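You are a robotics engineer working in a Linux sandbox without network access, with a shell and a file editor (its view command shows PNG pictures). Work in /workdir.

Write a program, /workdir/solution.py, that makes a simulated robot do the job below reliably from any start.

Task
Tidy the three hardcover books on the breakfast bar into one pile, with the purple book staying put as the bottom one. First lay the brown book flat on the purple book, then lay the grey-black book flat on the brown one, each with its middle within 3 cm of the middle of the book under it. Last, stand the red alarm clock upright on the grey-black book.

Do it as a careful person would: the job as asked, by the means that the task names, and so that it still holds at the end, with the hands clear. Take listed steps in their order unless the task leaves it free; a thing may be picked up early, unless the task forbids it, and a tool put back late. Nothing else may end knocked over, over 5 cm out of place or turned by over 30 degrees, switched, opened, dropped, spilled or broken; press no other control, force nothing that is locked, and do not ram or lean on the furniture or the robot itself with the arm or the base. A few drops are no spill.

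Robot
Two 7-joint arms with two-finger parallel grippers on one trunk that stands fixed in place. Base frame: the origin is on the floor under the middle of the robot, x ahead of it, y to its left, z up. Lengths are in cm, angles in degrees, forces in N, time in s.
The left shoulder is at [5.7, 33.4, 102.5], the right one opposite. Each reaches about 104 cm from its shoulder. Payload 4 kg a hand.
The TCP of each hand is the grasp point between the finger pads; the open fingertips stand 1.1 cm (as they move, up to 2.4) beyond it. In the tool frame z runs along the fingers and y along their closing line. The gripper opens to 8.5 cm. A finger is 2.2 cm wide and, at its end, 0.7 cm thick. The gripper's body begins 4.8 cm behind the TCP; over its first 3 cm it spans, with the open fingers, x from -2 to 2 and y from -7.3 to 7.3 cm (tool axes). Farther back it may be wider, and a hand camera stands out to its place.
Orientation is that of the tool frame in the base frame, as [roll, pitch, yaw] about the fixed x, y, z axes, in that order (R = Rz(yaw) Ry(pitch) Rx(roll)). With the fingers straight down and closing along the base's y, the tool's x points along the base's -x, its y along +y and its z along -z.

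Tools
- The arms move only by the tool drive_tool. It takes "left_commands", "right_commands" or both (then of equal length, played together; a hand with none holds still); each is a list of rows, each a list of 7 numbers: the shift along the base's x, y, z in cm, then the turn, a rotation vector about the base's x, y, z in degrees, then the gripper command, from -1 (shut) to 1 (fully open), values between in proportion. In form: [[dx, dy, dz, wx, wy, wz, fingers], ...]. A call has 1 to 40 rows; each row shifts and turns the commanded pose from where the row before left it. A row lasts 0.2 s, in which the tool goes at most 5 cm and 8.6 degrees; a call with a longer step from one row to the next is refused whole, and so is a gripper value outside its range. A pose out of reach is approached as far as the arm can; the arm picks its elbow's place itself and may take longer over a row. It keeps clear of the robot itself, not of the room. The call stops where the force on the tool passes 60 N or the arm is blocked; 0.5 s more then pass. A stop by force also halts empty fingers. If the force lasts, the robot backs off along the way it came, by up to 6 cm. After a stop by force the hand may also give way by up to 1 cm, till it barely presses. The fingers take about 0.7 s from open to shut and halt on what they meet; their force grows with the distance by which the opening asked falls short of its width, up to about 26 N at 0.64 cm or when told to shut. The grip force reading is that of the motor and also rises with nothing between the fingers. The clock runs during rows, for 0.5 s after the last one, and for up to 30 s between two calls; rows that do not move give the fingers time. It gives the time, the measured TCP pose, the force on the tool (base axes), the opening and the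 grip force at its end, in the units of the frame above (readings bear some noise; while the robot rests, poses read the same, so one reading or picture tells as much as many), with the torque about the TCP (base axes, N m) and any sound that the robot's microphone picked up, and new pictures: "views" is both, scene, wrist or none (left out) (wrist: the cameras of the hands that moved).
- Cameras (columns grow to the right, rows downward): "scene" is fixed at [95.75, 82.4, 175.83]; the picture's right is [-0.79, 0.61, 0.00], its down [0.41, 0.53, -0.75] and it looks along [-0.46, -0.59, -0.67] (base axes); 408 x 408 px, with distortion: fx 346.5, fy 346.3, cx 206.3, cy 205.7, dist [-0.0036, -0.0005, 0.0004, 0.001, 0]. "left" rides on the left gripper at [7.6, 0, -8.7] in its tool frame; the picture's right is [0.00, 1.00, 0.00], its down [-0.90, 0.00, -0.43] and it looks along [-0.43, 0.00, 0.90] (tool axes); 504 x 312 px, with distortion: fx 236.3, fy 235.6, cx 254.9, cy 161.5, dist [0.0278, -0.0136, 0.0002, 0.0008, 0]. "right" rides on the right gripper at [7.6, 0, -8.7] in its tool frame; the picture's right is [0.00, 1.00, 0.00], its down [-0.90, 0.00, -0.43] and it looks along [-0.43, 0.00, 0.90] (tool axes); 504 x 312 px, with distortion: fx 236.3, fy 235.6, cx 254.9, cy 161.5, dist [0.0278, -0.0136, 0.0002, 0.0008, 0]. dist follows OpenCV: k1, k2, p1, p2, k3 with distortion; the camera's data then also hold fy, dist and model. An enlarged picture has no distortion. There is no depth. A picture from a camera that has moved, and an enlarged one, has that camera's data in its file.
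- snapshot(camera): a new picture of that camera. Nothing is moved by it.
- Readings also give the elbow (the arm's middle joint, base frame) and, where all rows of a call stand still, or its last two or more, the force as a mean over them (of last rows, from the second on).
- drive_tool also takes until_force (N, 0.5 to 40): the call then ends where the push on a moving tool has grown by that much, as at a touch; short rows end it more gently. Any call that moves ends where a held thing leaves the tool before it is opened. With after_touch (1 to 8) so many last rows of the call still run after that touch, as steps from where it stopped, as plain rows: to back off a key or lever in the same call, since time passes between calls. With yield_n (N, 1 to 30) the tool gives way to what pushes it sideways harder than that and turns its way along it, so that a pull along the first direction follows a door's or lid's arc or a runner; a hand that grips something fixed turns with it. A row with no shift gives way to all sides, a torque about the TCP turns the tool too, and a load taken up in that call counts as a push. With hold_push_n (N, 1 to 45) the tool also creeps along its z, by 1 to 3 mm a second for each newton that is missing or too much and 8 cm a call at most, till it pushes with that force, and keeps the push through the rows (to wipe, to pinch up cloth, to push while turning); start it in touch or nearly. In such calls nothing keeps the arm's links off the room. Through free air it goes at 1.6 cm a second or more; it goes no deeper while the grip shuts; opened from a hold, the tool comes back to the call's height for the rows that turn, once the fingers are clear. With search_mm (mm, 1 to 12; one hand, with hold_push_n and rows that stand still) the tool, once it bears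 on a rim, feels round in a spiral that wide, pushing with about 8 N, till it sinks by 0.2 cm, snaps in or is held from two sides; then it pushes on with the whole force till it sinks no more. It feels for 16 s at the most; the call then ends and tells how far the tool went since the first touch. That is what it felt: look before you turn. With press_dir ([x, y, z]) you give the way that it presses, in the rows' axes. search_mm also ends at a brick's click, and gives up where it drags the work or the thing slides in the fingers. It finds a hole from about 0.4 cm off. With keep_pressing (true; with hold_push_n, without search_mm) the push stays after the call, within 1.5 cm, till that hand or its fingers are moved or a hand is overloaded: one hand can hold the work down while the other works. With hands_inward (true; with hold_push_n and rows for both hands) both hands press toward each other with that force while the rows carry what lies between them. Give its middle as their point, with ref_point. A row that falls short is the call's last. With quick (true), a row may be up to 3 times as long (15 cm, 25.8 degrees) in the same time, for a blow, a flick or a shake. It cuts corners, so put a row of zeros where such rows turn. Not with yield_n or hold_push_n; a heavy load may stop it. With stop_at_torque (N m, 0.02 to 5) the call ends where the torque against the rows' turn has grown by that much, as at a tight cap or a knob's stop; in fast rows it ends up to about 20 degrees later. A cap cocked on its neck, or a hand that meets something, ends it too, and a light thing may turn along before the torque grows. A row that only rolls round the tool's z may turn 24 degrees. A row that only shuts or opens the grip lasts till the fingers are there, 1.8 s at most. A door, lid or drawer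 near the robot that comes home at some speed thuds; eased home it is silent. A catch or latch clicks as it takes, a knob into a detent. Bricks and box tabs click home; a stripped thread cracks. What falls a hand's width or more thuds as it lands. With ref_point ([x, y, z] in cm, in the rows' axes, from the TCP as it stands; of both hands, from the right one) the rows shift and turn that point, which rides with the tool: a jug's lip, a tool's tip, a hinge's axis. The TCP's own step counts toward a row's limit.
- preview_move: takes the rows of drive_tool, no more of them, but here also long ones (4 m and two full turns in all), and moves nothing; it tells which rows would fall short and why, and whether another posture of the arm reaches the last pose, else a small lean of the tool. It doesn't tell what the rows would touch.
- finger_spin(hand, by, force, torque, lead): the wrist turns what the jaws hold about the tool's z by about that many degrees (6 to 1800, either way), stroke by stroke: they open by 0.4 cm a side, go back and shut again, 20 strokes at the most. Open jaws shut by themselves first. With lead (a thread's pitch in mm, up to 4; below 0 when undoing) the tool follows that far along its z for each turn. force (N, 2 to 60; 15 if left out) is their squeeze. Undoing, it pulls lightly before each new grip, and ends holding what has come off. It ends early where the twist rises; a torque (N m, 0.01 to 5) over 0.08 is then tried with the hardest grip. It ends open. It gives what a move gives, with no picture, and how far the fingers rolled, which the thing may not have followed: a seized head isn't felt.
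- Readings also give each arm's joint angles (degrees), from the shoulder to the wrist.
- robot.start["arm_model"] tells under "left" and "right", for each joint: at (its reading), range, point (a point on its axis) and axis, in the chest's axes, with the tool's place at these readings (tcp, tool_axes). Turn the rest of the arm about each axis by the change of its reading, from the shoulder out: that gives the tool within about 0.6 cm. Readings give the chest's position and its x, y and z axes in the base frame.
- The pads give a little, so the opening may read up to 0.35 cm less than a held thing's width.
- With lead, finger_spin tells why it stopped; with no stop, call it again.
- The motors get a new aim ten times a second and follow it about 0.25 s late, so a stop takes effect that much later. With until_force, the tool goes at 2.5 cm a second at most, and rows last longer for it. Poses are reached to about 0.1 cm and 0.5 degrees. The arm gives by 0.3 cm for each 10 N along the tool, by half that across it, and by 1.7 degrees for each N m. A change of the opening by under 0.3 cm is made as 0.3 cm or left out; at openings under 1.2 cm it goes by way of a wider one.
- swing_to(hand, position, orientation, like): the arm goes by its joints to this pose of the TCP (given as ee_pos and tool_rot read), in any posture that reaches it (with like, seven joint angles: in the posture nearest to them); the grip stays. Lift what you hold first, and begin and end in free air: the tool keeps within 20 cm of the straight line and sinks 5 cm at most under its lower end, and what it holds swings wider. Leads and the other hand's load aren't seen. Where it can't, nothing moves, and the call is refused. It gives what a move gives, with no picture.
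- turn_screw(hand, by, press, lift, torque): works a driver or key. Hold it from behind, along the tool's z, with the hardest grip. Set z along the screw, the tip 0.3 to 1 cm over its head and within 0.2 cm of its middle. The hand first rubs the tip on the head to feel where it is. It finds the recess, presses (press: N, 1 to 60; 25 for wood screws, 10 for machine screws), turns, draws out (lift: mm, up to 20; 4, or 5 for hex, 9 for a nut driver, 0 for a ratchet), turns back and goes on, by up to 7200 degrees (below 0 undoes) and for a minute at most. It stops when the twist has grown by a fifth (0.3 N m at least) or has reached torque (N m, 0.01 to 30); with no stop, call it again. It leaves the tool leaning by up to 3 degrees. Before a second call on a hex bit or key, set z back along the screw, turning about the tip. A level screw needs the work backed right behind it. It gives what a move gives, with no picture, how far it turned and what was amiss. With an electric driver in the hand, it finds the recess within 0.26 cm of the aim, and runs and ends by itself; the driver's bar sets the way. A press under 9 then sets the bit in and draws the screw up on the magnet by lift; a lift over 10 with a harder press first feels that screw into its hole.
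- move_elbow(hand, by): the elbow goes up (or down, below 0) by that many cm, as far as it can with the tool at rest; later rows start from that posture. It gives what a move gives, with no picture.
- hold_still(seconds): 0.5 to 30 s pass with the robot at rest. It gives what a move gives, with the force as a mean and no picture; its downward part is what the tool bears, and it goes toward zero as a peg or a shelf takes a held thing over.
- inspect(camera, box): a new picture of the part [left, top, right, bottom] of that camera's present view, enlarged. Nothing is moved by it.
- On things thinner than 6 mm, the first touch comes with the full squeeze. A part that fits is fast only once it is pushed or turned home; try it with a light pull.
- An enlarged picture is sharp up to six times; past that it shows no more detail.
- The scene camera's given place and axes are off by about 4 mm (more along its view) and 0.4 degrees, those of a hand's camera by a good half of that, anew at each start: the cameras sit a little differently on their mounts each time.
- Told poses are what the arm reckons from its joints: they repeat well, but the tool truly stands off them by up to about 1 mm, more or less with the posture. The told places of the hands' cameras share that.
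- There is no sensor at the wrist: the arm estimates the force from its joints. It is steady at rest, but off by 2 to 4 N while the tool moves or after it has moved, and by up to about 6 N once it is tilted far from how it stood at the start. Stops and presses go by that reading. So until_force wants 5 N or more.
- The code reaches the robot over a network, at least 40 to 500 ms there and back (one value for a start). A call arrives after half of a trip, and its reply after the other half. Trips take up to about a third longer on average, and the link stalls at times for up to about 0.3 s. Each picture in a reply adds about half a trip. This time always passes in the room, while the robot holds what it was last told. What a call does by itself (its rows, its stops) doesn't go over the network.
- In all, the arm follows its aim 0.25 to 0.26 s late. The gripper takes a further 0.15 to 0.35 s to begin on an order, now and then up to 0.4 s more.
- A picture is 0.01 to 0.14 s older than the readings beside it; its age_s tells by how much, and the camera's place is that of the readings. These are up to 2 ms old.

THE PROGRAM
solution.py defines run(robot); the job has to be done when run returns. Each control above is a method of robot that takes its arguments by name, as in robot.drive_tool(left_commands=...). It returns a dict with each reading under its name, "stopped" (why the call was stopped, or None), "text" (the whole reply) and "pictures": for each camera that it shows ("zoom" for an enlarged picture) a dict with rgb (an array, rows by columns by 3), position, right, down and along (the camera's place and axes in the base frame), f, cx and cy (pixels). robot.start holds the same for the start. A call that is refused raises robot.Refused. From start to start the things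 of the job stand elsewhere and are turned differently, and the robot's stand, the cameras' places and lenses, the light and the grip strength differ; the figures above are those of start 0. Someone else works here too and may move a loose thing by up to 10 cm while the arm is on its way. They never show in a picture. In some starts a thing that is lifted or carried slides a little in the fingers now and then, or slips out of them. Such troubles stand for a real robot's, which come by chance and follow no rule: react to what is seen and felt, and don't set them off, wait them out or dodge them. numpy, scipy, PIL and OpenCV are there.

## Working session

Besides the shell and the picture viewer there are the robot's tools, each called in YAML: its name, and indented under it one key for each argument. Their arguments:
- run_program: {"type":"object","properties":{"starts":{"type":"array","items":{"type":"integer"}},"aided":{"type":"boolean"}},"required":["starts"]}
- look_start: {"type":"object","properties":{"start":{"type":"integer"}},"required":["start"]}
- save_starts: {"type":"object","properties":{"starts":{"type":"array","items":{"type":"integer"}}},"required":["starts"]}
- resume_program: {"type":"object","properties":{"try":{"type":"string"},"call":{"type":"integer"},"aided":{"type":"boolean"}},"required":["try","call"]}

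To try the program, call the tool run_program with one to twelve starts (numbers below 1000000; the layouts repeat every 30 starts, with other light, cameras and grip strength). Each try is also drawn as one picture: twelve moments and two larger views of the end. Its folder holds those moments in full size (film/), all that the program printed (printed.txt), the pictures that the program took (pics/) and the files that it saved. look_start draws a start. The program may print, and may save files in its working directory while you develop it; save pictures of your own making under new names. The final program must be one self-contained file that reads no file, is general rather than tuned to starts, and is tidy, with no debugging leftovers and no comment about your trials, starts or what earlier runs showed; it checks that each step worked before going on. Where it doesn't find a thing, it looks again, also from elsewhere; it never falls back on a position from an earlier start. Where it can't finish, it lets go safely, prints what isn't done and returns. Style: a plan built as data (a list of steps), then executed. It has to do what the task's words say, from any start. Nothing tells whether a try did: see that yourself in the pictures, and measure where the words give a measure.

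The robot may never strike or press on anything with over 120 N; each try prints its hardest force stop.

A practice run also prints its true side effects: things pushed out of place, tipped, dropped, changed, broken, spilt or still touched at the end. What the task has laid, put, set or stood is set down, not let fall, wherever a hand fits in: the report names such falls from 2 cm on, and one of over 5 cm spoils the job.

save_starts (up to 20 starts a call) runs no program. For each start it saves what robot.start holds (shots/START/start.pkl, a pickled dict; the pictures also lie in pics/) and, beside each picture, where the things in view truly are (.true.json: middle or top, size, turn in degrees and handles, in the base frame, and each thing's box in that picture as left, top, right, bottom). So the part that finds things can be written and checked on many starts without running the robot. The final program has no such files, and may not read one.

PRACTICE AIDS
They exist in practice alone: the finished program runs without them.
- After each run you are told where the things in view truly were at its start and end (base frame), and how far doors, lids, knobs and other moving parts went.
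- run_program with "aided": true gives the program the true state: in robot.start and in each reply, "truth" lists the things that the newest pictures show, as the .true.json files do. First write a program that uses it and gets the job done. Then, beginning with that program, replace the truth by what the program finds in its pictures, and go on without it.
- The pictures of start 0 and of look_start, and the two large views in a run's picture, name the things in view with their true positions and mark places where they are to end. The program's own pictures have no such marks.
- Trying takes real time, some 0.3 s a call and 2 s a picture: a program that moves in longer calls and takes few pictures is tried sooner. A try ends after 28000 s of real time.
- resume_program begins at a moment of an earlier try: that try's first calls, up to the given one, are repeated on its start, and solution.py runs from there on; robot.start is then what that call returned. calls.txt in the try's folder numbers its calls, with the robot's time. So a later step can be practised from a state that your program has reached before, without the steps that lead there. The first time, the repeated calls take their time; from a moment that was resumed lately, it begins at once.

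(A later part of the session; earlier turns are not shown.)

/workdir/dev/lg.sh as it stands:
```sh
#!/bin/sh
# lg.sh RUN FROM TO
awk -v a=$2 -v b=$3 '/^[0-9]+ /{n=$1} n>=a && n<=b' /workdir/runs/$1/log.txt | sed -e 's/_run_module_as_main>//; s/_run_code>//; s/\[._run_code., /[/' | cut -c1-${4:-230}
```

```bash
cd /workdir; sh dev/lg.sh 042_start58 12 112 235 | grep -v "      book purple\|      clock"
```

```text
12 t=24.7 lay_book>move left n=1 p=[53.12, 13.79, 124.05] r=[-179.9, -30.1, -0.1] F=[0.1, -0.3, 0.5] gap=8.52 q=[18, 9, -16, 68, 19, 77, -34] 
13 t=28.3 lay_book>take_book>move right n=15 p=[45.2, 25.46, 93.2] r=[89.9, 0.3, 84.7] F=[1.9, 1.9, 0.8] gap=5.84 q=[78, 72, -9, 64, 99, 93, -45] 
14 snap left ['lay_book', 'take_book', 'view'] 
      book brown True [61.67 24.41 94.9 ] -0.1 err [-0.13 -0.09  0.  ]
15 t=29.3 lay_book>take_book>move right n=2 p=[49.16, 24.92, 93.14] r=[90.1, 0.3, 84.9] F=[0.9, 0.9, 0.9] gap=5.84 q=[75, 72, -8, 64, 100, 90, -45] 
16 snap left ['lay_book', 'take_book', 'view'] 
      book brown True [61.69 24.39 94.9 ] -0.2 err [-0.21 -0.11  0.  ]
17 t=32.8 take_book>bear_on>feel right n=14 p=[53.13, 24.51, 93.18] r=[90.1, 0.2, 85.0] F=[0.8, 1.4, 0.3] gap=5.8 q=[72, 72, -6, 62, 102, 86, -44] 
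18 t=35.0 lay_book>take_book>open_to right n=4 p=[53.11, 24.52, 93.16] r=[90.1, 0.3, 85.0] F=[0.8, 1.4, 0.4] gap=0.0 q=[72, 72, -6, 62, 102, 86, -44] 
## Trouble: the fingers missed the brown book
19 t=36.3 stand_back right n=4 p=[45.45, 25.17, 93.2] r=[90.1, 0.3, 85.0] F=[0.4, 3.2, -0.1] gap=0.0 q=[78, 72, -9, 65, 99, 93, -46] 
20 t=39.9 stand_back right n=15 p=[52.78, -22.41, 123.98] r=[-179.7, -30.0, 0.1] F=[-0.5, 0.6, 0.1] gap=0.0 q=[8, 3, -10, 75, 10, 73, -19] 
21 t=41.1 survey>views_from>take_posts left n=1 p=[52.96, 17.68, 123.97] r=[180.0, -30.1, -0.1] F=[1.5, -0.3, 0.2] gap=8.52 q=[13, 6, -14, 72, 15, 75, -28] 
21 t=41.1 survey>views_from>take_posts right n=1 p=[53.02, -22.23, 124.02] r=[179.6, -29.9, 0.3] F=[0.0, -0.9, 0.8] gap=8.52 q=[9, 4, -11, 74, 11, 74, -20] 
22 snap left ['survey', 'views_from', 'view'] TRUTH brown=[66.4, 28.3, 93.2] yaw-159.0 tilt90 z[91.5, 94.9]
23 snap right ['survey', 'views_from', 'view'] 
      book grey-black True [ 60.74 -31.86  94.7 ] -0.0 err [-0.26  0.14  0.  ]
      book brown True [66.23 28.35 94.9 ] -0.9 err [-0.17  0.05  0.  ]
## Next: lay the brown book on the purple book
24 t=43.0 lay_book>slide_book>move right n=3 p=[53.0, -32.28, 123.99] r=[-157.5, -28.0, -10.9] F=[0.9, -1.8, 0.0] gap=8.52 q=[-11, 2, 4, 79, -26, 74, 12] 
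25 t=45.0 lay_book>slide_book>move left n=7 p=[72.25, 28.37, 109.87] r=[-179.8, -24.9, 0.0] F=[0.2, -0.5, 1.2] gap=8.52 q=[0, 32, -10, 59, 9, 65, -9] 
26 t=46.1 lay_book>slide_book>move left n=3 p=[76.45, 28.33, 100.93] r=[-179.7, -25.0, -0.1] F=[0.1, -0.5, 1.5] gap=8.52 q=[1, 40, -9, 61, 10, 54, -10] 
27 t=49.3 lay_book>slide_book>feel left n=13 p=[76.4, 28.36, 94.61] r=[-179.7, -25.0, -0.1] F=[0.1, 0.6, 0.4] gap=8.52 q=[1, 42, -8, 68, 11, 45, -11] 
28 t=52.8 lay_book>slide_book>feel left n=15 p=[69.62, 28.29, 95.05] r=[179.9, -25.3, 0.0] F=[4.3, 1.4, 4.4] gap=8.52 q=[0, 33, -8, 85, 11, 37, -13] 
29 t=53.6 lay_book>slide_book>move left n=1 p=[70.01, 28.3, 94.59] r=[179.9, -24.9, -0.1] F=[0.2, 0.3, 1.0] gap=8.52 q=[0, 34, -8, 84, 11, 38, -13] 
30 t=54.5 lay_book>slide_book>move left n=2 p=[70.03, 28.34, 100.85] r=[-180.0, -24.9, -0.1] F=[0.1, 0.4, 0.2] gap=8.52 q=[0, 31, -8, 78, 9, 47, -11] 
31 t=56.5 stand_back left n=7 p=[66.62, 28.26, 113.01] r=[-180.0, -24.8, -0.1] F=[0.4, 0.6, 0.3] gap=8.52 q=[0, 23, -9, 67, 7, 65, -9] 
32 t=58.3 survey>views_from>take_posts left n=6 p=[53.0, 17.66, 124.07] r=[180.0, -30.3, 0.2] F=[0.1, -0.2, -0.7] gap=8.52 q=[15, 6, -13, 72, 16, 75, -28] 
32 t=58.3 survey>views_from>take_posts right n=6 p=[52.97, -22.35, 124.04] r=[-179.9, -30.1, 0.1] F=[0.2, 1.6, 0.9] gap=8.52 q=[8, 4, -11, 75, 10, 73, -19] 
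33 snap left ['survey', 'views_from', 'view'] TRUTH brown=[60.9, 28.2, 93.2] yaw0.0 tilt90 z[91.5, 94.9]
34 snap right ['survey', 'views_from', 'view'] 
      book grey-black True [ 60.69 -31.97  94.7 ] 0.0 err [-0.31  0.03  0.  ]
      book brown True [60.73 28.21 94.9 ] -0.0 err [-0.17  0.01  0.  ]
## Next: lay the brown book on the purple book
35 t=59.7 lay_book>move left n=1 p=[53.07, 15.99, 124.04] r=[-180.0, -30.1, 0.3] F=[0.9, 0.6, 0.6] gap=8.52 q=[17, 8, -14, 70, 17, 76, -31] 
36 t=63.4 lay_book>take_book>move right n=15 p=[45.3, 28.25, 93.21] r=[90.3, 0.1, 90.1] F=[-0.5, 1.1, 0.1] gap=5.84 q=[79, 72, -7, 64, 101, 88, -45] 
37 snap left ['lay_book', 'take_book', 'view'] 
      book brown True [60.77 28.07 94.9 ] -0.0 err [-0.13 -0.13  0.  ]
38 t=64.5 lay_book>take_book>move right n=2 p=[49.29, 28.07, 93.23] r=[90.2, 0.1, 90.0] F=[1.4, 1.1, -0.7] gap=5.84 q=[76, 72, -6, 63, 102, 85, -44] 
39 snap left ['lay_book', 'take_book', 'view'] 
      book brown True [60.77 28.07 94.9 ] -0.0 err [-0.13 -0.13  0.  ]
40 t=68.0 take_book>bear_on>feel right n=14 p=[53.44, 28.11, 93.26] r=[90.2, 0.1, 90.0] F=[0.9, 2.0, 0.9] gap=5.84 q=[73, 73, -4, 60, 104, 81, -43] 
41 t=70.7 lay_book>take_book>open_to right n=4 p=[53.41, 28.11, 93.24] r=[90.7, 0.1, 90.0] F=[1.7, 2.0, -1.3] gap=3.36 q=[73, 73, -5, 60, 104, 81, -43] 
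42 t=71.6 lay_book>take_book>move right n=2 p=[52.18, 28.07, 93.36] r=[91.1, 0.1, 89.9] F=[0.0, 0.2, -1.4] gap=3.36 q=[74, 72, -5, 61, 103, 82, -43] 
43 t=74.1 lay_book>take_book>open_to right n=4 p=[52.28, 28.07, 93.44] r=[90.3, 0.1, 90.0] F=[1.4, 2.4, 0.7] gap=5.84 q=[74, 73, -5, 61, 103, 82, -44] 
44 snap left ['lay_book', 'take_book', 'view'] TRUTH brown=[59.8, 28.2, 93.2] yaw0.0 tilt90 z[91.5, 94.9]
      book brown True [59.63 28.05 94.9 ] 0.0 err [-0.17 -0.15  0.  ]
45 t=75.6 take_book>bear_on>feel right n=4 p=[53.43, 28.03, 93.25] r=[90.3, 0.1, 90.0] F=[0.4, 1.1, 0.5] gap=5.84 q=[73, 73, -4, 60, 104, 81, -43] 
46 t=78.3 lay_book>take_book>open_to right n=4 p=[53.44, 28.04, 93.19] r=[90.6, 0.1, 90.0] F=[0.6, 1.2, 0.9] gap=3.36 q=[73, 73, -4, 60, 104, 81, -43] 
47 t=79.8 bring_book>carry>move right n=4 p=[53.48, 28.03, 98.17] r=[90.3, 0.3, 90.1] F=[1.6, 0.7, -6.8] gap=3.36 q=[72, 68, -6, 62, 104, 81, -40] 
48 snap left ['bring_book', 'aim_book', 'view'] TRUTH brown=[59.8, 28.2, 98.2] yaw-47.0 tilt90 z[96.5, 100.0]
49 t=80.9 bring_book>carry>move right n=1 p=[52.27, 27.97, 98.25] r=[90.3, 0.2, 90.1] F=[0.4, 0.8, -6.5] gap=3.36 q=[73, 68, -6, 63, 103, 82, -40] 
50 t=83.1 bring_book>carry>move right n=7 p=[52.19, 17.92, 98.18] r=[90.4, -0.1, 88.3] F=[0.1, 1.3, -7.0] gap=3.36 q=[70, 59, -6, 86, 105, 85, -55] 
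51 t=86.6 bring_book>carry>move right n=14 p=[52.2, -2.03, 98.26] r=[90.3, -0.1, 84.7] F=[1.4, 2.0, -7.4] gap=3.36 q=[63, 50, -3, 121, 110, 89, -81] 
52 t=87.3 bring_book>carry>move right n=1 p=[50.74, -2.13, 98.29] r=[90.2, -0.1, 84.6] F=[0.1, 2.1, -6.3] gap=3.36 q=[64, 50, -4, 122, 108, 90, -82] 
53 snap left ['bring_book', 'aim_book', 'view'] TRUTH brown=[57.9, -2.7, 98.2] yaw170.0 tilt90 z[96.4, 100.0]
54 t=90.3 set_down>bear_on>feel right n=10 p=[50.68, -2.05, 96.09] r=[89.3, 0.0, 84.6] F=[-0.3, 1.6, -2.8] gap=3.36 q=[65, 54, -4, 121, 108, 92, -85] STOP  the force on the tool changed by as much as 
55 t=91.6 set_down>bear_on>feel right n=3 p=[50.66, -2.06, 96.06] r=[89.1, 0.0, 84.6] F=[1.6, 0.7, 0.6] gap=3.36 q=[65, 55, -4, 121, 108, 92, -85] STOP  the force on the tool changed by as much as 
56 t=92.3 lay_book>set_down>bear_on right n=1 p=[50.67, -2.06, 96.08] r=[89.2, 0.0, 84.6] F=[0.7, 1.5, -2.1] gap=3.36 q=[65, 54, -4, 121, 108, 92, -85] 
57 t=94.8 lay_book>open_to right n=4 p=[50.67, -2.06, 95.95] r=[89.9, 0.0, 84.6] F=[1.6, 1.5, 0.9] gap=5.44 q=[65, 54, -4, 121, 108, 92, -84] 
58 t=96.2 lay_book>move right n=4 p=[44.73, -1.53, 95.97] r=[90.0, -0.1, 84.8] F=[1.1, 1.9, 0.1] gap=5.44 q=[71, 54, -8, 124, 100, 96, -87] 
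59 t=97.0 stand_back right n=1 p=[44.72, -1.53, 95.96] r=[90.0, 0.0, 84.8] F=[0.9, 1.8, 0.2] gap=5.44 q=[71, 54, -8, 124, 99, 96, -87] 
60 t=100.2 stand_back right n=13 p=[53.18, -22.58, 123.98] r=[-179.9, -30.2, 0.0] F=[-0.6, -0.1, -0.4] gap=5.44 q=[20, 3, 2, 75, 9, 73, -18] 
61 t=101.5 survey>views_from>take_posts left n=1 p=[53.01, 17.48, 124.04] r=[180.0, -30.2, 0.2] F=[0.6, 0.1, 0.2] gap=8.52 q=[15, 6, -13, 72, 16, 75, -28] 
61 t=101.5 survey>views_from>take_posts right n=1 p=[53.02, -22.55, 123.94] r=[-179.9, -30.2, -0.1] F=[-0.1, 0.6, 0.2] gap=8.52 q=[20, 3, 2, 76, 9, 73, -18] 
62 snap left ['survey', 'views_from', 'view'] TRUTH brown=[57.9, -2.7, 96.1] yaw2.0 tilt90 z[94.4, 97.8]
63 snap right ['survey', 'views_from', 'view'] 
      book grey-black True [ 60.73 -31.86  94.7 ] 0.0 err [-0.27  0.14  0.  ]
      book brown True [57.58 -2.58 97.8 ] -6.1 err [-0.32  0.12  0.  ]
## Next: centre the brown book on the purple book
64 t=103.4 centre_book>slide_book>move left n=3 p=[53.0, 27.39, 124.1] r=[157.1, -28.3, 11.0] F=[0.2, -1.1, -0.7] gap=8.52 q=[-6, 1, 1, 81, -22, 70, 4] 
65 t=105.3 centre_book>slide_book>move right n=7 p=[40.16, -2.54, 111.38] r=[180.0, -40.0, -0.1] F=[-0.6, 1.0, -0.5] gap=8.52 q=[45, 6, -22, 102, 44, 63, -84] 
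66 t=106.5 centre_book>slide_book>move right n=3 p=[46.53, -2.57, 103.8] r=[-180.0, -39.8, -0.1] F=[1.0, 1.3, 0.8] gap=8.52 q=[41, 14, -18, 106, 53, 49, -90] 
67 t=110.0 centre_book>slide_book>feel right n=15 p=[46.55, -2.52, 96.75] r=[-180.0, -39.9, -0.1] F=[0.7, 0.7, 0.0] gap=8.52 q=[45, 20, -14, 114, 64, 42, -106] 
68 t=113.1 centre_book>slide_book>feel right n=12 p=[52.32, -2.59, 96.76] r=[-180.0, -39.9, 0.3] F=[-0.6, 2.3, 1.2] gap=8.52 q=[39, 24, -13, 108, 64, 39, -98] 
69 t=113.8 centre_book>slide_book>move right n=1 p=[51.63, -2.57, 96.72] r=[-180.0, -39.9, 0.3] F=[0.5, -0.4, 1.5] gap=8.52 q=[40, 24, -12, 108, 64, 39, -99] 
70 t=115.0 centre_book>slide_book>move right n=2 p=[51.56, -2.55, 103.78] r=[-179.9, -39.8, 0.2] F=[-1.4, 0.7, -0.9] gap=8.52 q=[37, 18, -16, 101, 52, 46, -84] 
71 t=117.1 stand_back right n=8 p=[46.46, -2.57, 114.92] r=[-179.9, -39.8, 0.3] F=[-0.2, 0.9, -0.4] gap=8.52 q=[38, 9, -20, 92, 41, 63, -71] 
72 t=119.7 survey>views_from>take_posts left n=6 p=[53.01, 17.49, 124.01] r=[179.9, -29.9, 0.0] F=[0.3, -0.2, 0.6] gap=8.52 q=[20, 6, -7, 72, 14, 75, -27] 
72 t=119.7 survey>views_from>take_posts right n=6 p=[53.0, -22.45, 123.98] r=[-179.9, -30.4, -0.1] F=[-0.8, 1.2, 0.6] gap=8.52 q=[13, 3, -6, 75, 10, 73, -19] 
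73 snap left ['survey', 'views_from', 'view'] TRUTH brown=[61.3, -2.1, 96.1] yaw-1.0 tilt90 z[94.4, 97.8]
74 snap right ['survey', 'views_from', 'view'] 
      book grey-black True [ 60.75 -31.89  94.7 ] 0.1 err [-0.25  0.11  0.  ]
      book brown True [61.12 -2.04 97.8 ] 0.4 err [-0.18  0.06  0.  ]
## Next: lay the grey-black book on the brown book
75 t=121.8 lay_book>move right n=1 p=[53.0, -20.51, 123.95] r=[-179.9, -30.4, -0.1] F=[0.5, 1.7, -0.7] gap=8.52 q=[15, 4, -7, 74, 12, 73, -23] 
76 t=126.1 lay_book>take_book>move left n=15 p=[45.13, -30.71, 93.37] r=[-90.2, -0.8, -94.5] F=[1.8, 0.4, -0.5] gap=5.64 q=[81, 71, -3, 64, 101, 83, -47] 
      >> left hand out of reach, approached as far as the arm can: row 15 (row 15: the arm would meet the other arm; short by 0.5 cm and 1.0 degrees)
77 snap right ['lay_book', 'take_book', 'view'] 
      book grey-black True [ 60.66 -31.69  94.7 ] 0.0 err [-0.34  0.31  0.  ]
78 t=127.8 lay_book>take_book>move left n=1 p=[49.07, -30.9, 93.41] r=[-90.2, -0.8, -94.5] F=[1.0, 0.8, 0.9] gap=5.64 q=[78, 72, -1, 62, 102, 79, -46] 
79 snap right ['lay_book', 'take_book', 'view'] 
      book grey-black True [ 60.66 -31.69  94.7 ] 0.1 err [-0.34  0.31  0.  ]
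80 t=131.3 take_book>bear_on>feel left n=14 p=[52.99, -31.21, 93.37] r=[-90.2, -0.8, -94.4] F=[0.7, 1.7, 0.8] gap=5.64 q=[75, 74, 0, 58, 103, 76, -44] 
81 t=134.0 lay_book>take_book>open_to left n=4 p=[52.99, -31.16, 93.37] r=[-91.0, -0.5, -94.6] F=[1.5, 0.4, -0.5] gap=3.2 q=[75, 73, 0, 58, 103, 75, -44] 
82 t=135.1 lay_book>take_book>move left n=3 p=[51.11, -31.11, 93.62] r=[-90.4, -0.8, -94.7] F=[1.8, 1.1, -5.8] gap=3.16 q=[77, 72, 0, 60, 102, 77, -45] 
83 t=137.6 lay_book>take_book>open_to left n=4 p=[51.09, -31.16, 93.53] r=[-90.3, -0.6, -94.6] F=[1.3, 1.1, 1.1] gap=5.64 q=[77, 73, 0, 60, 102, 77, -44] 
84 snap right ['lay_book', 'take_book', 'view'] TRUTH grey-black=[59.1, -32.0, 93.1] yaw0.0 tilt90 z[91.5, 94.7]
      book grey-black True [ 58.79 -31.6   94.7 ] -0.2 err [-0.31  0.4   0.  ]
85 t=139.7 take_book>bear_on>feel left n=7 p=[53.0, -31.14, 93.42] r=[-90.3, -0.6, -94.6] F=[0.4, 0.8, -0.2] gap=5.64 q=[75, 73, -1, 58, 104, 76, -44] 
86 t=142.2 lay_book>take_book>open_to left n=4 p=[52.96, -31.16, 93.37] r=[-90.9, -0.9, -94.6] F=[2.0, 1.1, -5.7] gap=3.2 q=[75, 73, -2, 58, 104, 76, -44] 
87 t=144.0 bring_book>carry>move left n=6 p=[52.96, -31.14, 101.7] r=[-90.3, -0.4, -94.7] F=[0.7, 1.1, -5.8] gap=3.16 q=[75, 65, -1, 61, 102, 75, -38] 
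88 snap right ['bring_book', 'aim_book', 'view'] TRUTH grey-black=[59.5, -31.8, 101.6] yaw-165.0 tilt90 z[99.9, 103.3]
      book brown True [61.05 -1.93 97.8 ] 0.5 err [-0.25  0.17  0.  ]
89 t=145.7 bring_book>carry>move left n=1 p=[51.74, -31.16, 101.6] r=[-90.2, -0.4, -94.7] F=[0.7, 2.0, -5.1] gap=3.16 q=[76, 65, -1, 61, 102, 76, -38] 
90 t=147.7 bring_book>carry>move left n=8 p=[51.83, -19.81, 101.87] r=[-89.9, -0.8, -94.8] F=[2.2, 0.3, 0.1] gap=0.0 q=[73, 54, -1, 90, 108, 78, -57] STOP  the held thing left the tool; the commanded 
## Trouble: the left hand did not get where it was sent
91 t=149.0 stand_back left n=4 p=[45.55, -19.27, 101.94] r=[-90.1, -0.7, -94.8] F=[1.0, 1.5, 0.1] gap=0.0 q=[78, 52, -3, 94, 104, 84, -58] 
      >> heard: thud, thud
92 t=153.1 stand_back left n=14 p=[53.15, 17.43, 123.87] r=[-179.7, -30.2, -0.4] F=[0.5, 0.1, 0.8] gap=0.0 q=[26, 6, -1, 72, 13, 74, -26] 
93 t=155.1 survey>views_from>take_posts left n=1 p=[52.95, 17.48, 124.15] r=[179.9, -29.8, 0.2] F=[-0.1, 0.5, 0.7] gap=8.52 q=[25, 6, -1, 72, 13, 75, -26] 
93 t=155.1 survey>views_from>take_posts right n=1 p=[53.06, -22.48, 124.03] r=[179.7, -29.9, 0.1] F=[0.1, 0.5, 1.1] gap=8.52 q=[13, 4, -6, 75, 10, 73, -19] 
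94 snap left ['survey', 'views_from', 'view'] TRUTH grey-black=[35.2, -24.3, 1.6] yaw-149.0 tilt90 z[0.0, 3.2]
95 snap right ['survey', 'views_from', 'view'] 
      book grey-black False [ 59.28 -31.68 103.  ] 0.4 err [24.08 -7.38 99.8 ]
      book brown True [61.12 -2.01 97.8 ] 0.4 err [-0.28 -0.01  0.  ]
96 t=157.4 survey>views_from>take_posts left n=3 p=[52.96, 27.43, 123.95] r=[179.6, -45.0, 0.4] F=[0.1, 0.5, -0.7] gap=8.52 q=[19, -8, 5, 95, 13, 49, -18] 
96 t=157.4 survey>views_from>take_posts right n=3 p=[52.99, -32.59, 123.98] r=[-179.4, -45.0, -0.3] F=[-0.9, 1.3, 0.8] gap=8.52 q=[6, -9, 4, 96, 1, 48, -2] 
97 snap left ['survey', 'views_from', 'view'] 
98 snap right ['survey', 'views_from', 'view'] 
      book grey-black True [ 93.42 -38.31  94.7 ] 92.8 err [ 58.22 -14.01  91.5 ]
      book brown True [61.25 -2.06 97.8 ] 0.5 err [-0.15 -0.06  0.  ]
## Next: lay the grey-black book on the brown book
99 t=159.7 lay_book>slide_book>move left n=4 p=[53.05, 27.42, 124.01] r=[157.4, -27.9, 11.2] F=[2.0, 0.5, 0.2] gap=8.52 q=[15, 0, 22, 81, -22, 70, 4] 
100 t=163.8 lay_book>slide_book>move right n=13 p=[88.58, -36.92, 114.94] r=[-179.7, -38.1, -0.2] F=[-0.4, 0.6, 0.4] gap=8.52 q=[-3, 59, 18, 2, -20, 81, 4] 
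      >> right hand out of reach, approached as far as the arm can: row 10 (row 10: joint 4 at its end (1 is at the shoulder); short by 1.1 cm and 1.0 degrees)
101 t=165.9 lay_book>slide_book>move right n=8 p=[88.58, -36.92, 114.95] r=[-179.7, -38.1, -0.2] F=[-0.3, 0.5, 0.5] gap=8.52 q=[-3, 59, 18, 2, -20, 81, 4] 
102 t=167.0 lay_book>slide_book>move right n=10 p=[88.7, -36.94, 114.74] r=[-179.7, -38.1, -0.2] F=[-1.5, 2.0, 0.2] gap=8.52 q=[-3, 59, 18, 3, -20, 81, 4] 
      >> right hand out of reach, approached as far as the arm can: row 1 (row 1: joint 4 at its end (1 is at the shoulder); short by 1.0 cm and 0.0 degrees)
103 t=169.1 lay_book>slide_book>move right n=8 p=[88.7, -36.94, 114.75] r=[-179.7, -38.1, -0.2] F=[-1.4, 2.0, 0.3] gap=8.52 q=[-3, 59, 18, 3, -20, 81, 4] 
## Trouble: the right hand did not get where it was sent
104 t=171.3 stand_back right n=8 p=[83.73, -36.94, 122.67] r=[-179.8, -38.5, -0.1] F=[-0.4, 0.5, 0.6] gap=8.52 q=[-4, 52, 19, 2, -21, 88, 4] 
      >> right hand out of reach, approached as far as the arm can: row 7 (row 7: joint 4 at its end (1 is at the shoulder); short by 1.8 cm and 0.0 degrees)
105 t=173.5 stand_back right n=8 p=[83.72, -36.93, 122.66] r=[-179.8, -38.5, -0.1] F=[-0.4, 0.6, 0.6] gap=8.52 q=[-4, 52, 19, 2, -21, 88, 4] 
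106 t=176.6 survey>views_from>take_posts left n=9 p=[52.95, 17.48, 123.99] r=[179.6, -29.9, 0.2] F=[0.1, 0.5, -0.1] gap=8.52 q=[31, 6, 7, 72, 12, 75, -25] 
106 t=176.6 survey>views_from>take_posts right n=9 p=[52.9, -22.57, 124.07] r=[179.9, -30.0, -0.1] F=[-0.6, 1.2, 1.0] gap=8.52 q=[34, 3, 17, 76, 8, 73, -18] 
107 snap left ['survey', 'views_from', 'view'] 
108 snap right ['survey', 'views_from', 'view'] 
      book grey-black False [ 93.42 -38.31  94.7 ] 92.8 err [ 58.22 -14.01  91.5 ]
      book brown True [61.14 -2.05 97.8 ] 0.5 err [-0.26 -0.05  0.  ]
109 t=178.9 survey>views_from>take_posts left n=3 p=[52.96, 27.46, 123.98] r=[-179.8, -45.3, -0.5] F=[0.9, -0.4, 0.2] gap=8.52 q=[26, -8, 11, 95, 15, 50, -19] 
109 t=178.9 survey>views_from>take_posts right n=3 p=[53.08, -32.45, 123.97] r=[179.9, -44.8, 0.0] F=[0.0, 1.1, 1.0] gap=8.52 q=[28, -10, 22, 96, 10, 49, -9] 
110 snap left ['survey', 'views_from', 'view'] 
111 snap right ['survey', 'views_from', 'view'] 
      book grey-black True [ 93.52 -38.38  94.7 ] 91.5 err [ 58.32 -14.08  91.5 ]
      book brown True [61.21 -2.05 97.8 ] 0.4 err [-0.19 -0.05  0.  ]
## Next: lay the grey-black book on the brown book
112 t=180.8 lay_book>slide_book>move left n=4 p=[53.04, 27.49, 124.0] r=[157.1, -28.4, 11.4] F=[1.7, 1.1, -0.8] gap=8.52 q=[22, 0, 29, 82, -22, 70, 4] 
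```

View /workdir/runs/042_start58/film.png

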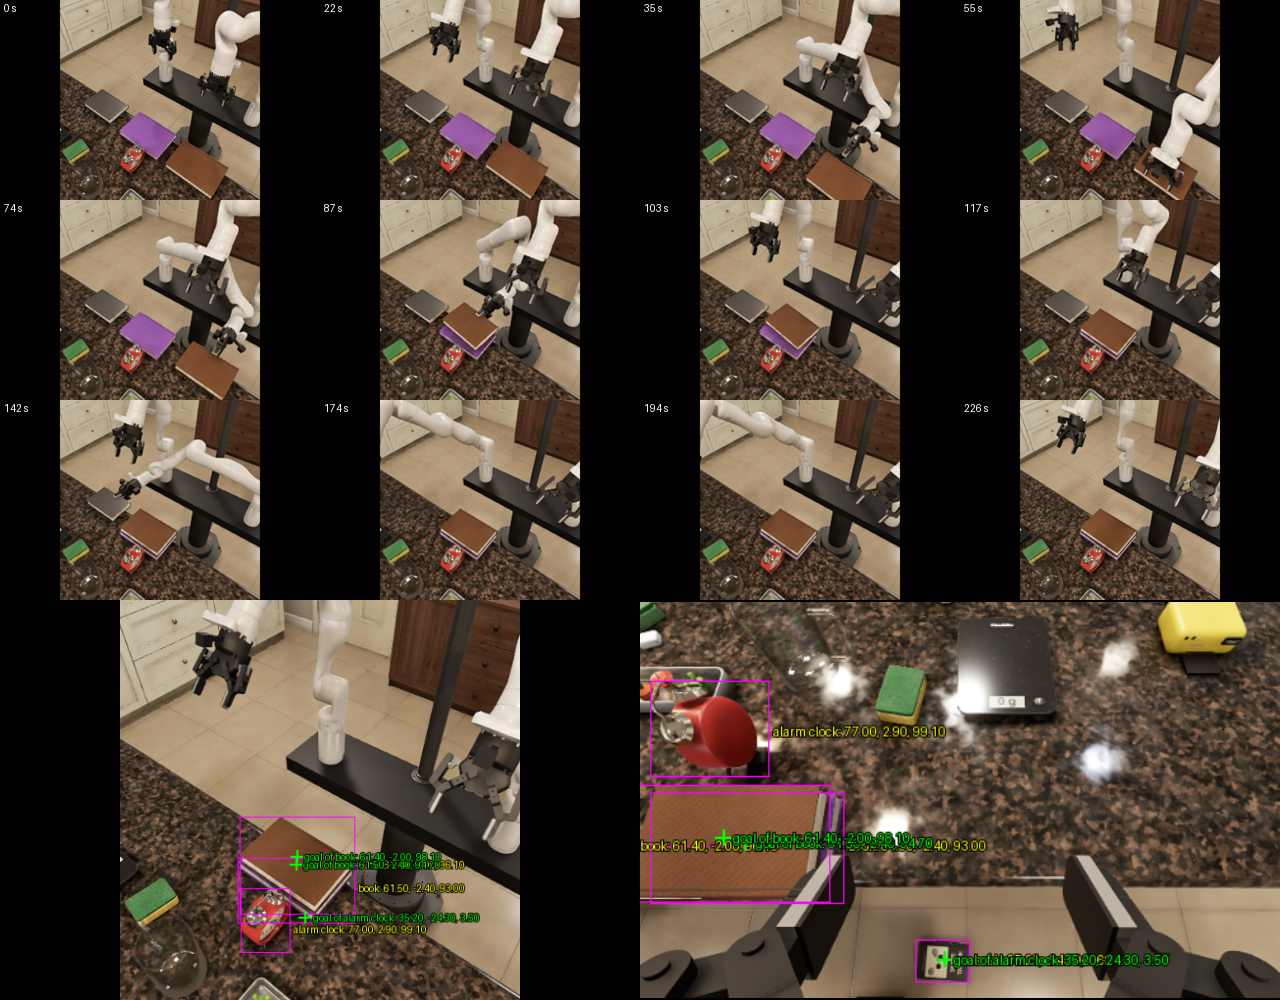

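```bash
cd /workdir; ls; wc -l src/*.py; cat src/a_facts.py src/b_vision.py
```

```text
__pycache__
dev
pics
runs
shots
solution.py
src
start0
  126 src/a_facts.py
  284 src/b_vision.py
  228 src/c_motion.py
  140 src/d_scene.py
  428 src/e_skills.py
   49 src/f_plan.py
 1255 total
"""Pile up the three books on the breakfast bar and stand the alarm clock on top.

The books are wider than the jaws, so a level hand takes each by the spine where
it overhangs the bar, lays it on the pile with the lower finger still in front
of the book below, and two fingertips then push it home.  The other hand looks
on from above.  The clock is carried with one finger through its handle.  After
every step both hands look at the bar again, and the first step of the plan
that does not hold yet is done next.

Lengths are in cm and angles in degrees, in the robot's base frame.
"""
from dataclasses import dataclass, replace
from typing import Callable

import cv2
import numpy as np
from scipy.optimize import least_squares, minimize
from scipy.spatial.transform import Rotation

# ---------------------------------------------------------------- the things

BAR_TOP = 91.5
BOOK_SIZE = {                    # spine to fore-edge, along the spine, thickness
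    "purple": (15.5, 22.8, 2.9),
    "brown": (15.0, 22.0, 3.4),
    "grey-black": (13.6, 20.0, 3.2),
}
CLOCK_RADIUS = 4.9
CLOCK_MIDDLE = 6.45              # height of the dial's middle over the feet
CLOCK_HANDLE = 15.2              # height of the handle's crossbar
CLOCK_LEAN = 4.0                 # at rest it leans so far toward its dial
CLOCK_HEIGHT = 15.5
CLOCK_HALF = np.array([5.2, 3.2, CLOCK_HEIGHT / 2])
UP = np.array([0.0, 0.0, 1.0])


class Trouble(Exception):
    """A step did not go as meant."""


def heading(angle):
    """The level unit vector at this angle from the base's x."""
    return np.array([np.cos(np.radians(angle)), np.sin(np.radians(angle)), 0.0])


def level_axes(yaw):
    """The base's axes turned about the upright."""
    return np.column_stack([heading(yaw), heading(yaw + 90), UP])


def wrap(angle, period=360.0):
    return (angle + period / 2) % period - period / 2


@dataclass
class Book:
    """A book; `top` is the middle of its upper cover, `yaw` points from spine to fore-edge."""
    name: str
    top: np.ndarray
    yaw: float = 0.0

    @property
    def size(self):
        return np.array(BOOK_SIZE[self.name])

    @property
    def axes(self):
        return level_axes(self.yaw)

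    def at(self, points):
        """Points given in the book's own axes, from `top`, in the base frame."""
        return self.top + np.asarray(points, float) @ self.axes.T

    def corners(self, grow=0.0):
        half = self.size / 2 + grow
        return self.at([[x * half[0], y * half[1], z] for z in (0, -self.size[2])
                        for x, y in ((-1, -1), (1, -1), (1, 1), (-1, 1))])

    def outline(self):
        """Points all round the upper cover."""
        corners = self.corners()[:4]
        return np.linspace(corners, np.roll(corners, 1, 0), 40).reshape(-1, 3)


@dataclass
class Clock:
    """The clock; `foot` lies under its middle, `yaw` runs along its dial, `match` tells how well it fits the views."""
    foot: np.ndarray
    yaw: float
    match: float = 0.0
    upright: bool = True

    @property
    def axes(self):
        return level_axes(self.yaw)

    @property
    def lean(self):
        """How far the clock's lean takes it sideways for each cm of height."""
        return np.sin(np.radians(CLOCK_LEAN)) * heading(self.yaw - 90)

    @property
    def handle(self):
        """The middle of the handle's crossbar."""
        return self.foot + CLOCK_HANDLE * UP + (CLOCK_HANDLE - CLOCK_MIDDLE) * self.lean

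    def corners(self):
        return self.foot + np.array([[x * CLOCK_HALF[0], y * CLOCK_HALF[1], z] for x in (-1, 1) for y in (-1, 1)
                                     for z in (0, CLOCK_HEIGHT - 2)]) @ self.axes.T

    def distance(self, points):
        """From the nearest of these points to the box round the clock; below 0 inside it."""
        beyond = np.abs((points - self.foot - CLOCK_HALF[2] * UP) @ self.axes) - CLOCK_HALF
        return (np.linalg.norm(np.maximum(beyond, 0), axis=-1) + np.minimum(beyond.max(-1), 0)).min()


@dataclass
class Edge:
    """The bar's front: a point of it and the direction that leads onto the bar."""
    point: np.ndarray
    yaw: float

    def inside(self, points):
        return (np.asarray(points) - self.point) @ heading(self.yaw)


# ---------------------------------------------------------------- seeing

CELL = 0.4                       # grain of the plan views
CAMERA_ERROR = 0.4               # by how much a hand's camera may misplace what lies on the bar
BLUR = 0.13                      # by how much a cover's colour spreads past its border


def white_balance(picture):
    """The gains that take a camera's colour cast out, from the open hand's own black linkage in its picture."""
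    black = np.median(picture["rgb"][265:305, np.r_[75:125, 385:435]], (0, 1)) + 1.0
    return ((black.mean() / black) ** 0.75).astype(np.float32)


class View:
    """A hand's picture with its camera; `free` marks what the fingers, this far apart, leave in sight."""

    def __init__(self, picture, gap, gains):
        self.rgb = picture["rgb"] * gains
        self.position = np.array(picture["position"], float)
        self.axes = np.array([picture["right"], picture["down"], picture["along"]], float)
        self.focal = np.array([picture["f"], picture.get("fy", picture["f"])], float)
        self.centre = np.array([picture["cx"], picture["cy"]], float)
        self.dist = picture.get("dist", np.zeros(5))
        rows, cols = np.indices(self.rgb.shape[:2])
        outward = np.abs(cols - self.centre[0]) / self.focal[0] - 0.033 * gap
        down = (rows - self.centre[1]) / self.focal[1]
        fingers = (outward > 0) & (down > 0.04 + 0.008 * gap) & (down > 0.6 * outward - 0.05)
        self.free = (~fingers).astype(np.uint8)

    def project(self, points):
        local = (np.asarray(points, float) - self.position) @ self.axes.T
        depth = np.maximum(local[..., 2], 1e-3)
        x, y = np.clip(local[..., 0] / depth, -1.6, 1.6), np.clip(local[..., 1] / depth, -1.6, 1.6)
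        k1, k2, p1, p2, k3 = self.dist
        r2 = x * x + y * y
        radial = 1 + r2 * (k1 + r2 * (k2 + r2 * k3))
        bent = [x * radial + 2 * p1 * x * y + p2 * (r2 + 2 * x * x),
                y * radial + 2 * p2 * x * y + p1 * (r2 + 2 * y * y)]
        return np.stack(bent, -1) * self.focal + self.centre

    def frames(self, point, margin=12):
        """Whether a point lies well within the picture."""
        pixel = self.project(point)
        return bool((pixel > margin).all() and (pixel < np.subtract(self.rgb.shape[1::-1], margin)).all())

    def sample(self, points, hidden_by=()):
        """The colours at a level grid of points, and which of them can be seen past these boxes."""
        free, level = self.free.copy(), points[..., 2].min()
        for corners in hidden_by:
            if corners[:, 2].max() > level:
                standing_out = self.project(np.maximum(corners, [-np.inf, -np.inf, level]))
                cv2.fillConvexPoly(free, cv2.convexHull(standing_out.round().astype(np.int32)), 0)
        pixels = self.project(points).astype(np.float32)
        return (cv2.remap(self.rgb, pixels, None, cv2.INTER_LINEAR),
                cv2.remap(free, pixels, None, cv2.INTER_NEAREST) > 0)


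def plan_grid(middle, reach, yaw=0.0, cell=CELL):
    """A level grid of points round `middle`; its rows advance along `yaw`."""
    along, across = (np.arange(-n, n + 1) * cell for n in np.round(np.divide(reach, cell)))
    return middle + along[:, None, None] * heading(yaw) + across[None, :, None] * heading(yaw + 90)


def hue_saturation(rgb):
    hsv = cv2.cvtColor(np.clip(rgb / 255, 0, 1).astype(np.float32), cv2.COLOR_RGB2HSV)
    return wrap(hsv[..., 0]), hsv[..., 1], hsv[..., 2]


def roughness(rgb):
    """Mottling in a plan view: high on the granite, low on a cover or the floor."""
    grey = cv2.GaussianBlur(rgb.mean(-1), (0, 0), 0.6)
    detail = np.abs(grey - cv2.medianBlur(grey, 5))
    return cv2.blur(detail / (grey + 15), (3, 3))


def cover_colour(name, rgb):
    hue, saturation, value = hue_saturation(rgb)
    if name == "purple":
        return (hue > -115) & (hue < -50) & (saturation > 0.22) & (value > 0.15)
    if name == "brown":
        return (hue > 11) & (hue < 38) & (saturation > 0.38) & (value > 0.15)
    return saturation < 0.18


def cover_evidence(name, rgb):
    """Where a plan view looks like this book's cover."""
    return cover_colour(name, rgb) & (roughness(rgb) < {"purple": np.inf, "brown": 0.03, "grey-black": 0.016}[name])


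def search_book(views, guess, reach, turn, hidden_by=(), edge=None):
    """The outline near `guess` that best holds the cover's colour, and the shares of it so coloured and in sight."""
    width, length, _ = guess.size
    inner = (int(round(length / CELL)) | 1, int(round(width / CELL)) | 1)
    outer = (inner[0] + 12, inner[1] + 12)
    best = (-np.inf, guess, 0.0, 0.0)
    for swing in np.arange(-turn, turn + 1, 5):
        grid = plan_grid(guess.top, np.add(reach, (width / 2 + 3, length / 2 + 3)), guess.yaw + swing)
        on_bar = edge.inside(grid) > -1 if edge else np.ones(grid.shape[:2], bool)
        samples = [view.sample(grid, hidden_by) for view in views]
        seen = np.any([seen for _, seen in samples], 0) & on_bar
        cover = np.any([cover_evidence(guess.name, rgb) & seen for rgb, seen in samples], 0) & on_bar
        held, visible, around = (cv2.boxFilter(image.astype(np.float32), -1, box, normalize=False) / np.prod(inner)
                                 for image, box in ((cover, inner), (seen, inner), (cover, outer)))
        offset = grid - guess.top
        score = 2 * held - 0.8 * visible - (around - held)
        score = score - 0.002 * np.linalg.norm(offset, axis=-1) - 0.0005 * abs(swing)
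        score[(np.abs(offset[..., :2]) > np.add(reach, CELL)).any(-1) | ~on_bar] = -np.inf
        cell = np.unravel_index(score.argmax(), score.shape)
        if score[cell] > best[0]:
            best = (score[cell], replace(guess, top=grid[cell], yaw=guess.yaw + swing), held[cell], visible[cell])
    return best[1:]


def cover_border(view, book, hidden_by=()):
    """Points where the cover ends at its fore-edge and its two ends: rays, and which side they belong to."""
    half = book.size / 2
    outward = np.arange(-1.7, 1.7, 0.05)
    rays, sides = [], []
    for axis, sign in ((0, 1), (1, 1), (1, -1)):
        along = np.arange(-half[1 - axis] + (0.8 if axis == 0 else 2.0), half[1 - axis] - 0.7, 0.6)
        local = np.zeros((len(along), len(outward), 3))
        local[..., axis] = sign * (half[axis] + outward)
        local[..., 1 - axis] = along[:, None]
        points = book.at(local)
        rgb, seen = view.sample(points, hidden_by)
        own = rgb[:, :12].mean(1, keepdims=True)
        change = np.linalg.norm(rgb - own, axis=-1) / (np.linalg.norm(own, axis=-1) + 40)
        slope = np.gradient(cv2.GaussianBlur(change, (7, 1), 0), axis=1)
        plain = cover_colour(book.name, own)[:, 0] & (change[:, :12].max(1) < 0.08)
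        for k in np.flatnonzero(plain & (change.max(1) > 0.2)):
            first = np.argmax(change[k] > 0.16)
            if first > 12 and seen[k, :first + 6].all():
                rays.append(points[k, first - 3 + slope[k, first - 3:first + 6].argmax()] - view.position)
                sides.append((axis, sign))
    return np.reshape(rays, (-1, 3)), np.reshape(sides, (-1, 2)).astype(int)


def fit_book(views, book, hidden_by=()):
    """Draw the outline onto the cover's border; also count the points that bear out the fore-edge and each end."""
    leeway = np.r_[3.0, 3.0, 8.0, np.full(2 * len(views), CAMERA_ERROR)]      # x, y, yaw, and each view's own x and y

    def posed(change, error=(0, 0)):
        return replace(book, top=book.top + np.r_[change[:2] + error, 0], yaw=book.yaw + change[2])

    def as_seen(change):
        return [posed(change, error) for error in change[3:].reshape(-1, 2)]

    def misses(change):
        found = []
        for view, trial, (rays, sides) in zip(views, as_seen(change), borders):
            origin, rays = (view.position - trial.top) @ trial.axes, rays @ trial.axes
            hits = origin - rays * origin[2] / rays[:, 2:]
            found.append(hits[np.arange(len(hits)), sides[:, 0]] * sides[:, 1] - trial.size[sides[:, 0]] / 2 - BLUR)
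        return np.concatenate(found)

    change = np.zeros(len(leeway))
    for _ in range(3):
        borders = [cover_border(view, trial, hidden_by) for view, trial in zip(views, as_seen(change))]
        change = least_squares(lambda change: np.r_[0.1 * change / leeway, misses(change)], change,
                               loss="soft_l1", f_scale=0.1, x_scale=leeway).x
    borne_out = np.concatenate([sides for _, sides in borders])[np.abs(misses(change)) < 0.3]
    return posed(change), [int((borne_out == side).all(1).sum()) for side in ((0, 1), (1, 1), (1, -1))]


def find_edge(views, near, books):
    """The line near this point where the light, smooth floor gives way to the dark granite, or None."""
    found = []
    for view in views:
        grid = plan_grid(np.array([near[0], view.position[1], BAR_TOP - 2]), (16, 42))
        rgb, seen = view.sample(grid, [book.corners(0.6) for book in books])
        light = np.log(cv2.blur(rgb.mean(-1), (5, 1)) + 10)
        stone = cv2.blur(np.minimum(roughness(rgb), 0.04), (5, 5))
        rows = np.arange(8, len(grid) - 8)
        nearer, farther = (np.median([light[rows + sign * k] for k in range(1, 6)], 0) for sign in (-1, 1))
        likely = (nearer - farther > 0.3) & (stone[rows + 5] > 0.025) & (stone[rows - 7] < 0.025)
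        likely &= np.all([seen[rows + k] for k in range(-5, 6)], 0)
        likely &= np.ptp([light[rows - k] for k in range(2, 8)], axis=0) < 0.2      # no glint on the rim
        fall = np.where(likely, light[rows - 1] - light[rows + 1], 0)
        for column in np.flatnonzero(fall.max(0) > 0.2)[::2]:
            row = rows[fall[:, column].argmax()]
            level = np.exp(light[row - 3:row + 4, column])
            drops = np.maximum(-np.diff(level), 0) ** 2
            found.append(grid[row, column] + [CELL * drops @ np.arange(-2.5, 3) / drops.sum(), 0, 0])
    if len(found) < 20:
        return None
    x, y = np.array(found)[:, :2].T
    slopes = np.tan(np.radians(np.arange(-20, 20.1, 0.5)))
    offsets = x - slopes[:, None] * y
    agree = np.abs(offsets[:, :, None] - offsets[:, None, :]) < 0.4
    inliers = agree[np.unravel_index(agree.sum(2).argmax(), offsets.shape)]
    if inliers.sum() < 20 or np.ptp(y[inliers]) < 25:
        return None
    slope, offset = np.polyfit(y[inliers], x[inliers], 1)
    return Edge(np.array([offset, 0.0, BAR_TOP]), -np.degrees(np.arctan(slope)))


def redness(rgb):
    hue, saturation, value = hue_saturation(rgb)
    return (hue > -22) & (hue < 9) & (saturation > 0.45) & (value > 0.13)


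def clock_parts():
    """The red case, the dial and the two bells as point clouds round the dial's middle: x along the dial, y back."""
    turn = np.linspace(0, 2 * np.pi, 28, endpoint=False)

    def rings(profile):
        return np.vstack([np.c_[r * np.cos(turn), np.full_like(turn, y), r * np.sin(turn)] for y, r in profile])

    case = rings([(-2.5, 4.55), (-2.0, CLOCK_RADIUS), (1.5, CLOCK_RADIUS), (2.2, 4.4), (2.7, 2.0)])
    dial = rings([(-2.4, 3.9)])
    bell = rings([(5.4, 2.0), (6.1, 1.85), (6.7, 1.0)])[:, [0, 2, 1]] + [0, -0.3, 0]
    return case, dial, [Rotation.from_euler("y", lean, degrees=True).apply(bell) for lean in (-27, 27)]


CLOCK_CASE, CLOCK_DIAL, CLOCK_BELLS = clock_parts()


def clock_match(view, red, middle, axes):
    """Overlap, from 0 to 1, of the red in a view with that of a clock so placed."""
    def outline(points):
        pixels = view.project(middle + points @ axes.T) - corner
        return cv2.convexHull((pixels * 32 + 8).round().astype(np.int32))

    corner, wanted, free = red
    drawn = np.zeros_like(wanted)
    cv2.fillConvexPoly(drawn, outline(CLOCK_CASE), 1, shift=4)
    towards = (view.position - middle) @ axes
    hidden = [bell for bell in CLOCK_BELLS if bell.mean(0) @ towards > -0.3 * np.linalg.norm(towards) * 6]
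    for part in hidden + [CLOCK_DIAL] * int(towards[1] < -2.5):
        cv2.fillConvexPoly(drawn, outline(part), 0, shift=4)
    drawn &= free
    return np.count_nonzero(drawn & wanted) / max(np.count_nonzero(drawn | wanted), 1)


def red_patch(view, middle):
    """The red round a point in a view, at twice the picture's grain: its corner, the red, and what isn't covered."""
    centre = view.project(middle)
    radius = 11 * view.focal[0] / np.linalg.norm(middle - view.position)
    corner = centre - radius
    steps = np.arange(0, 2 * radius, 0.5, dtype=np.float32) - 0.25
    pixels = (np.stack(np.meshgrid(steps, steps), -1) + corner).astype(np.float32)
    free = cv2.remap(view.free, pixels, None, cv2.INTER_NEAREST)
    red = redness(cv2.remap(view.rgb, pixels, None, cv2.INTER_LINEAR)).astype(np.uint8) & free
    solid = cv2.morphologyEx(red, cv2.MORPH_OPEN, np.ones((3, 3)))
    _, labels = cv2.connectedComponents(cv2.dilate(solid, np.ones((len(steps) // 18 | 1,) * 2)))      # bridges glints
    areas = np.bincount(labels[solid > 0], minlength=1)
    return corner, red & np.isin(labels, np.flatnonzero(areas > 0.35 * areas.max())), free


def spot_red(view, near, reach):
    """The middle of the largest red thing near a point, at that point's height, or None."""
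    grid = plan_grid(near, reach)
    rgb, seen = view.sample(grid)
    red = (redness(rgb) & seen).astype(np.float32)
    area = cv2.boxFilter(red, -1, (27, 27), normalize=False) * CELL ** 2
    cell = np.unravel_index(area.argmax(), area.shape)
    if area[cell] < 15:
        return None
    return grid[(red > 0) & (np.linalg.norm(grid - grid[cell], axis=-1) < 7)].mean(0)


def fit_clock(views, foot):
    """The clock near `foot`, standing or lying, that best explains the red in these views."""
    patches = [red_patch(view, foot + CLOCK_MIDDLE * UP) for view in views]

    def fit(tilt, height, turns):
        def mismatch(pose):
            middle = foot + [pose[0], pose[1], height]
            axes = Rotation.from_euler("xz", [tilt, pose[2] * 15], degrees=True).as_matrix()
            return 1 - np.mean([clock_match(view, red, middle, axes) for view, red in zip(views, patches)])

        def descend(start, step, calls):
            options = {"initial_simplex": np.vstack([start, start + step * np.eye(3)]), "maxfev": calls}
            return minimize(mismatch, start, method="Nelder-Mead", options=options)

        rough = sorted((descend(np.array([0.0, 0.0, turn / 15]), 1.0, 30) for turn in turns), key=lambda r: r.fun)
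        best = min((descend(result.x, 0.4, 70) for result in rough[:3]), key=lambda r: r.fun)
        return Clock(foot + [best.x[0], best.x[1], 0], wrap(best.x[2] * 15), 1 - best.fun, tilt == 0)

    standing = fit(0, CLOCK_MIDDLE, range(0, 360, 30))
    if standing.match > 0.7:
        return standing
    lying = max((fit(tilt, 2.6, range(0, 360, 120)) for tilt in (-90, 90)), key=lambda clock: clock.match)
    return lying if lying.match > standing.match + 0.1 else standing
```

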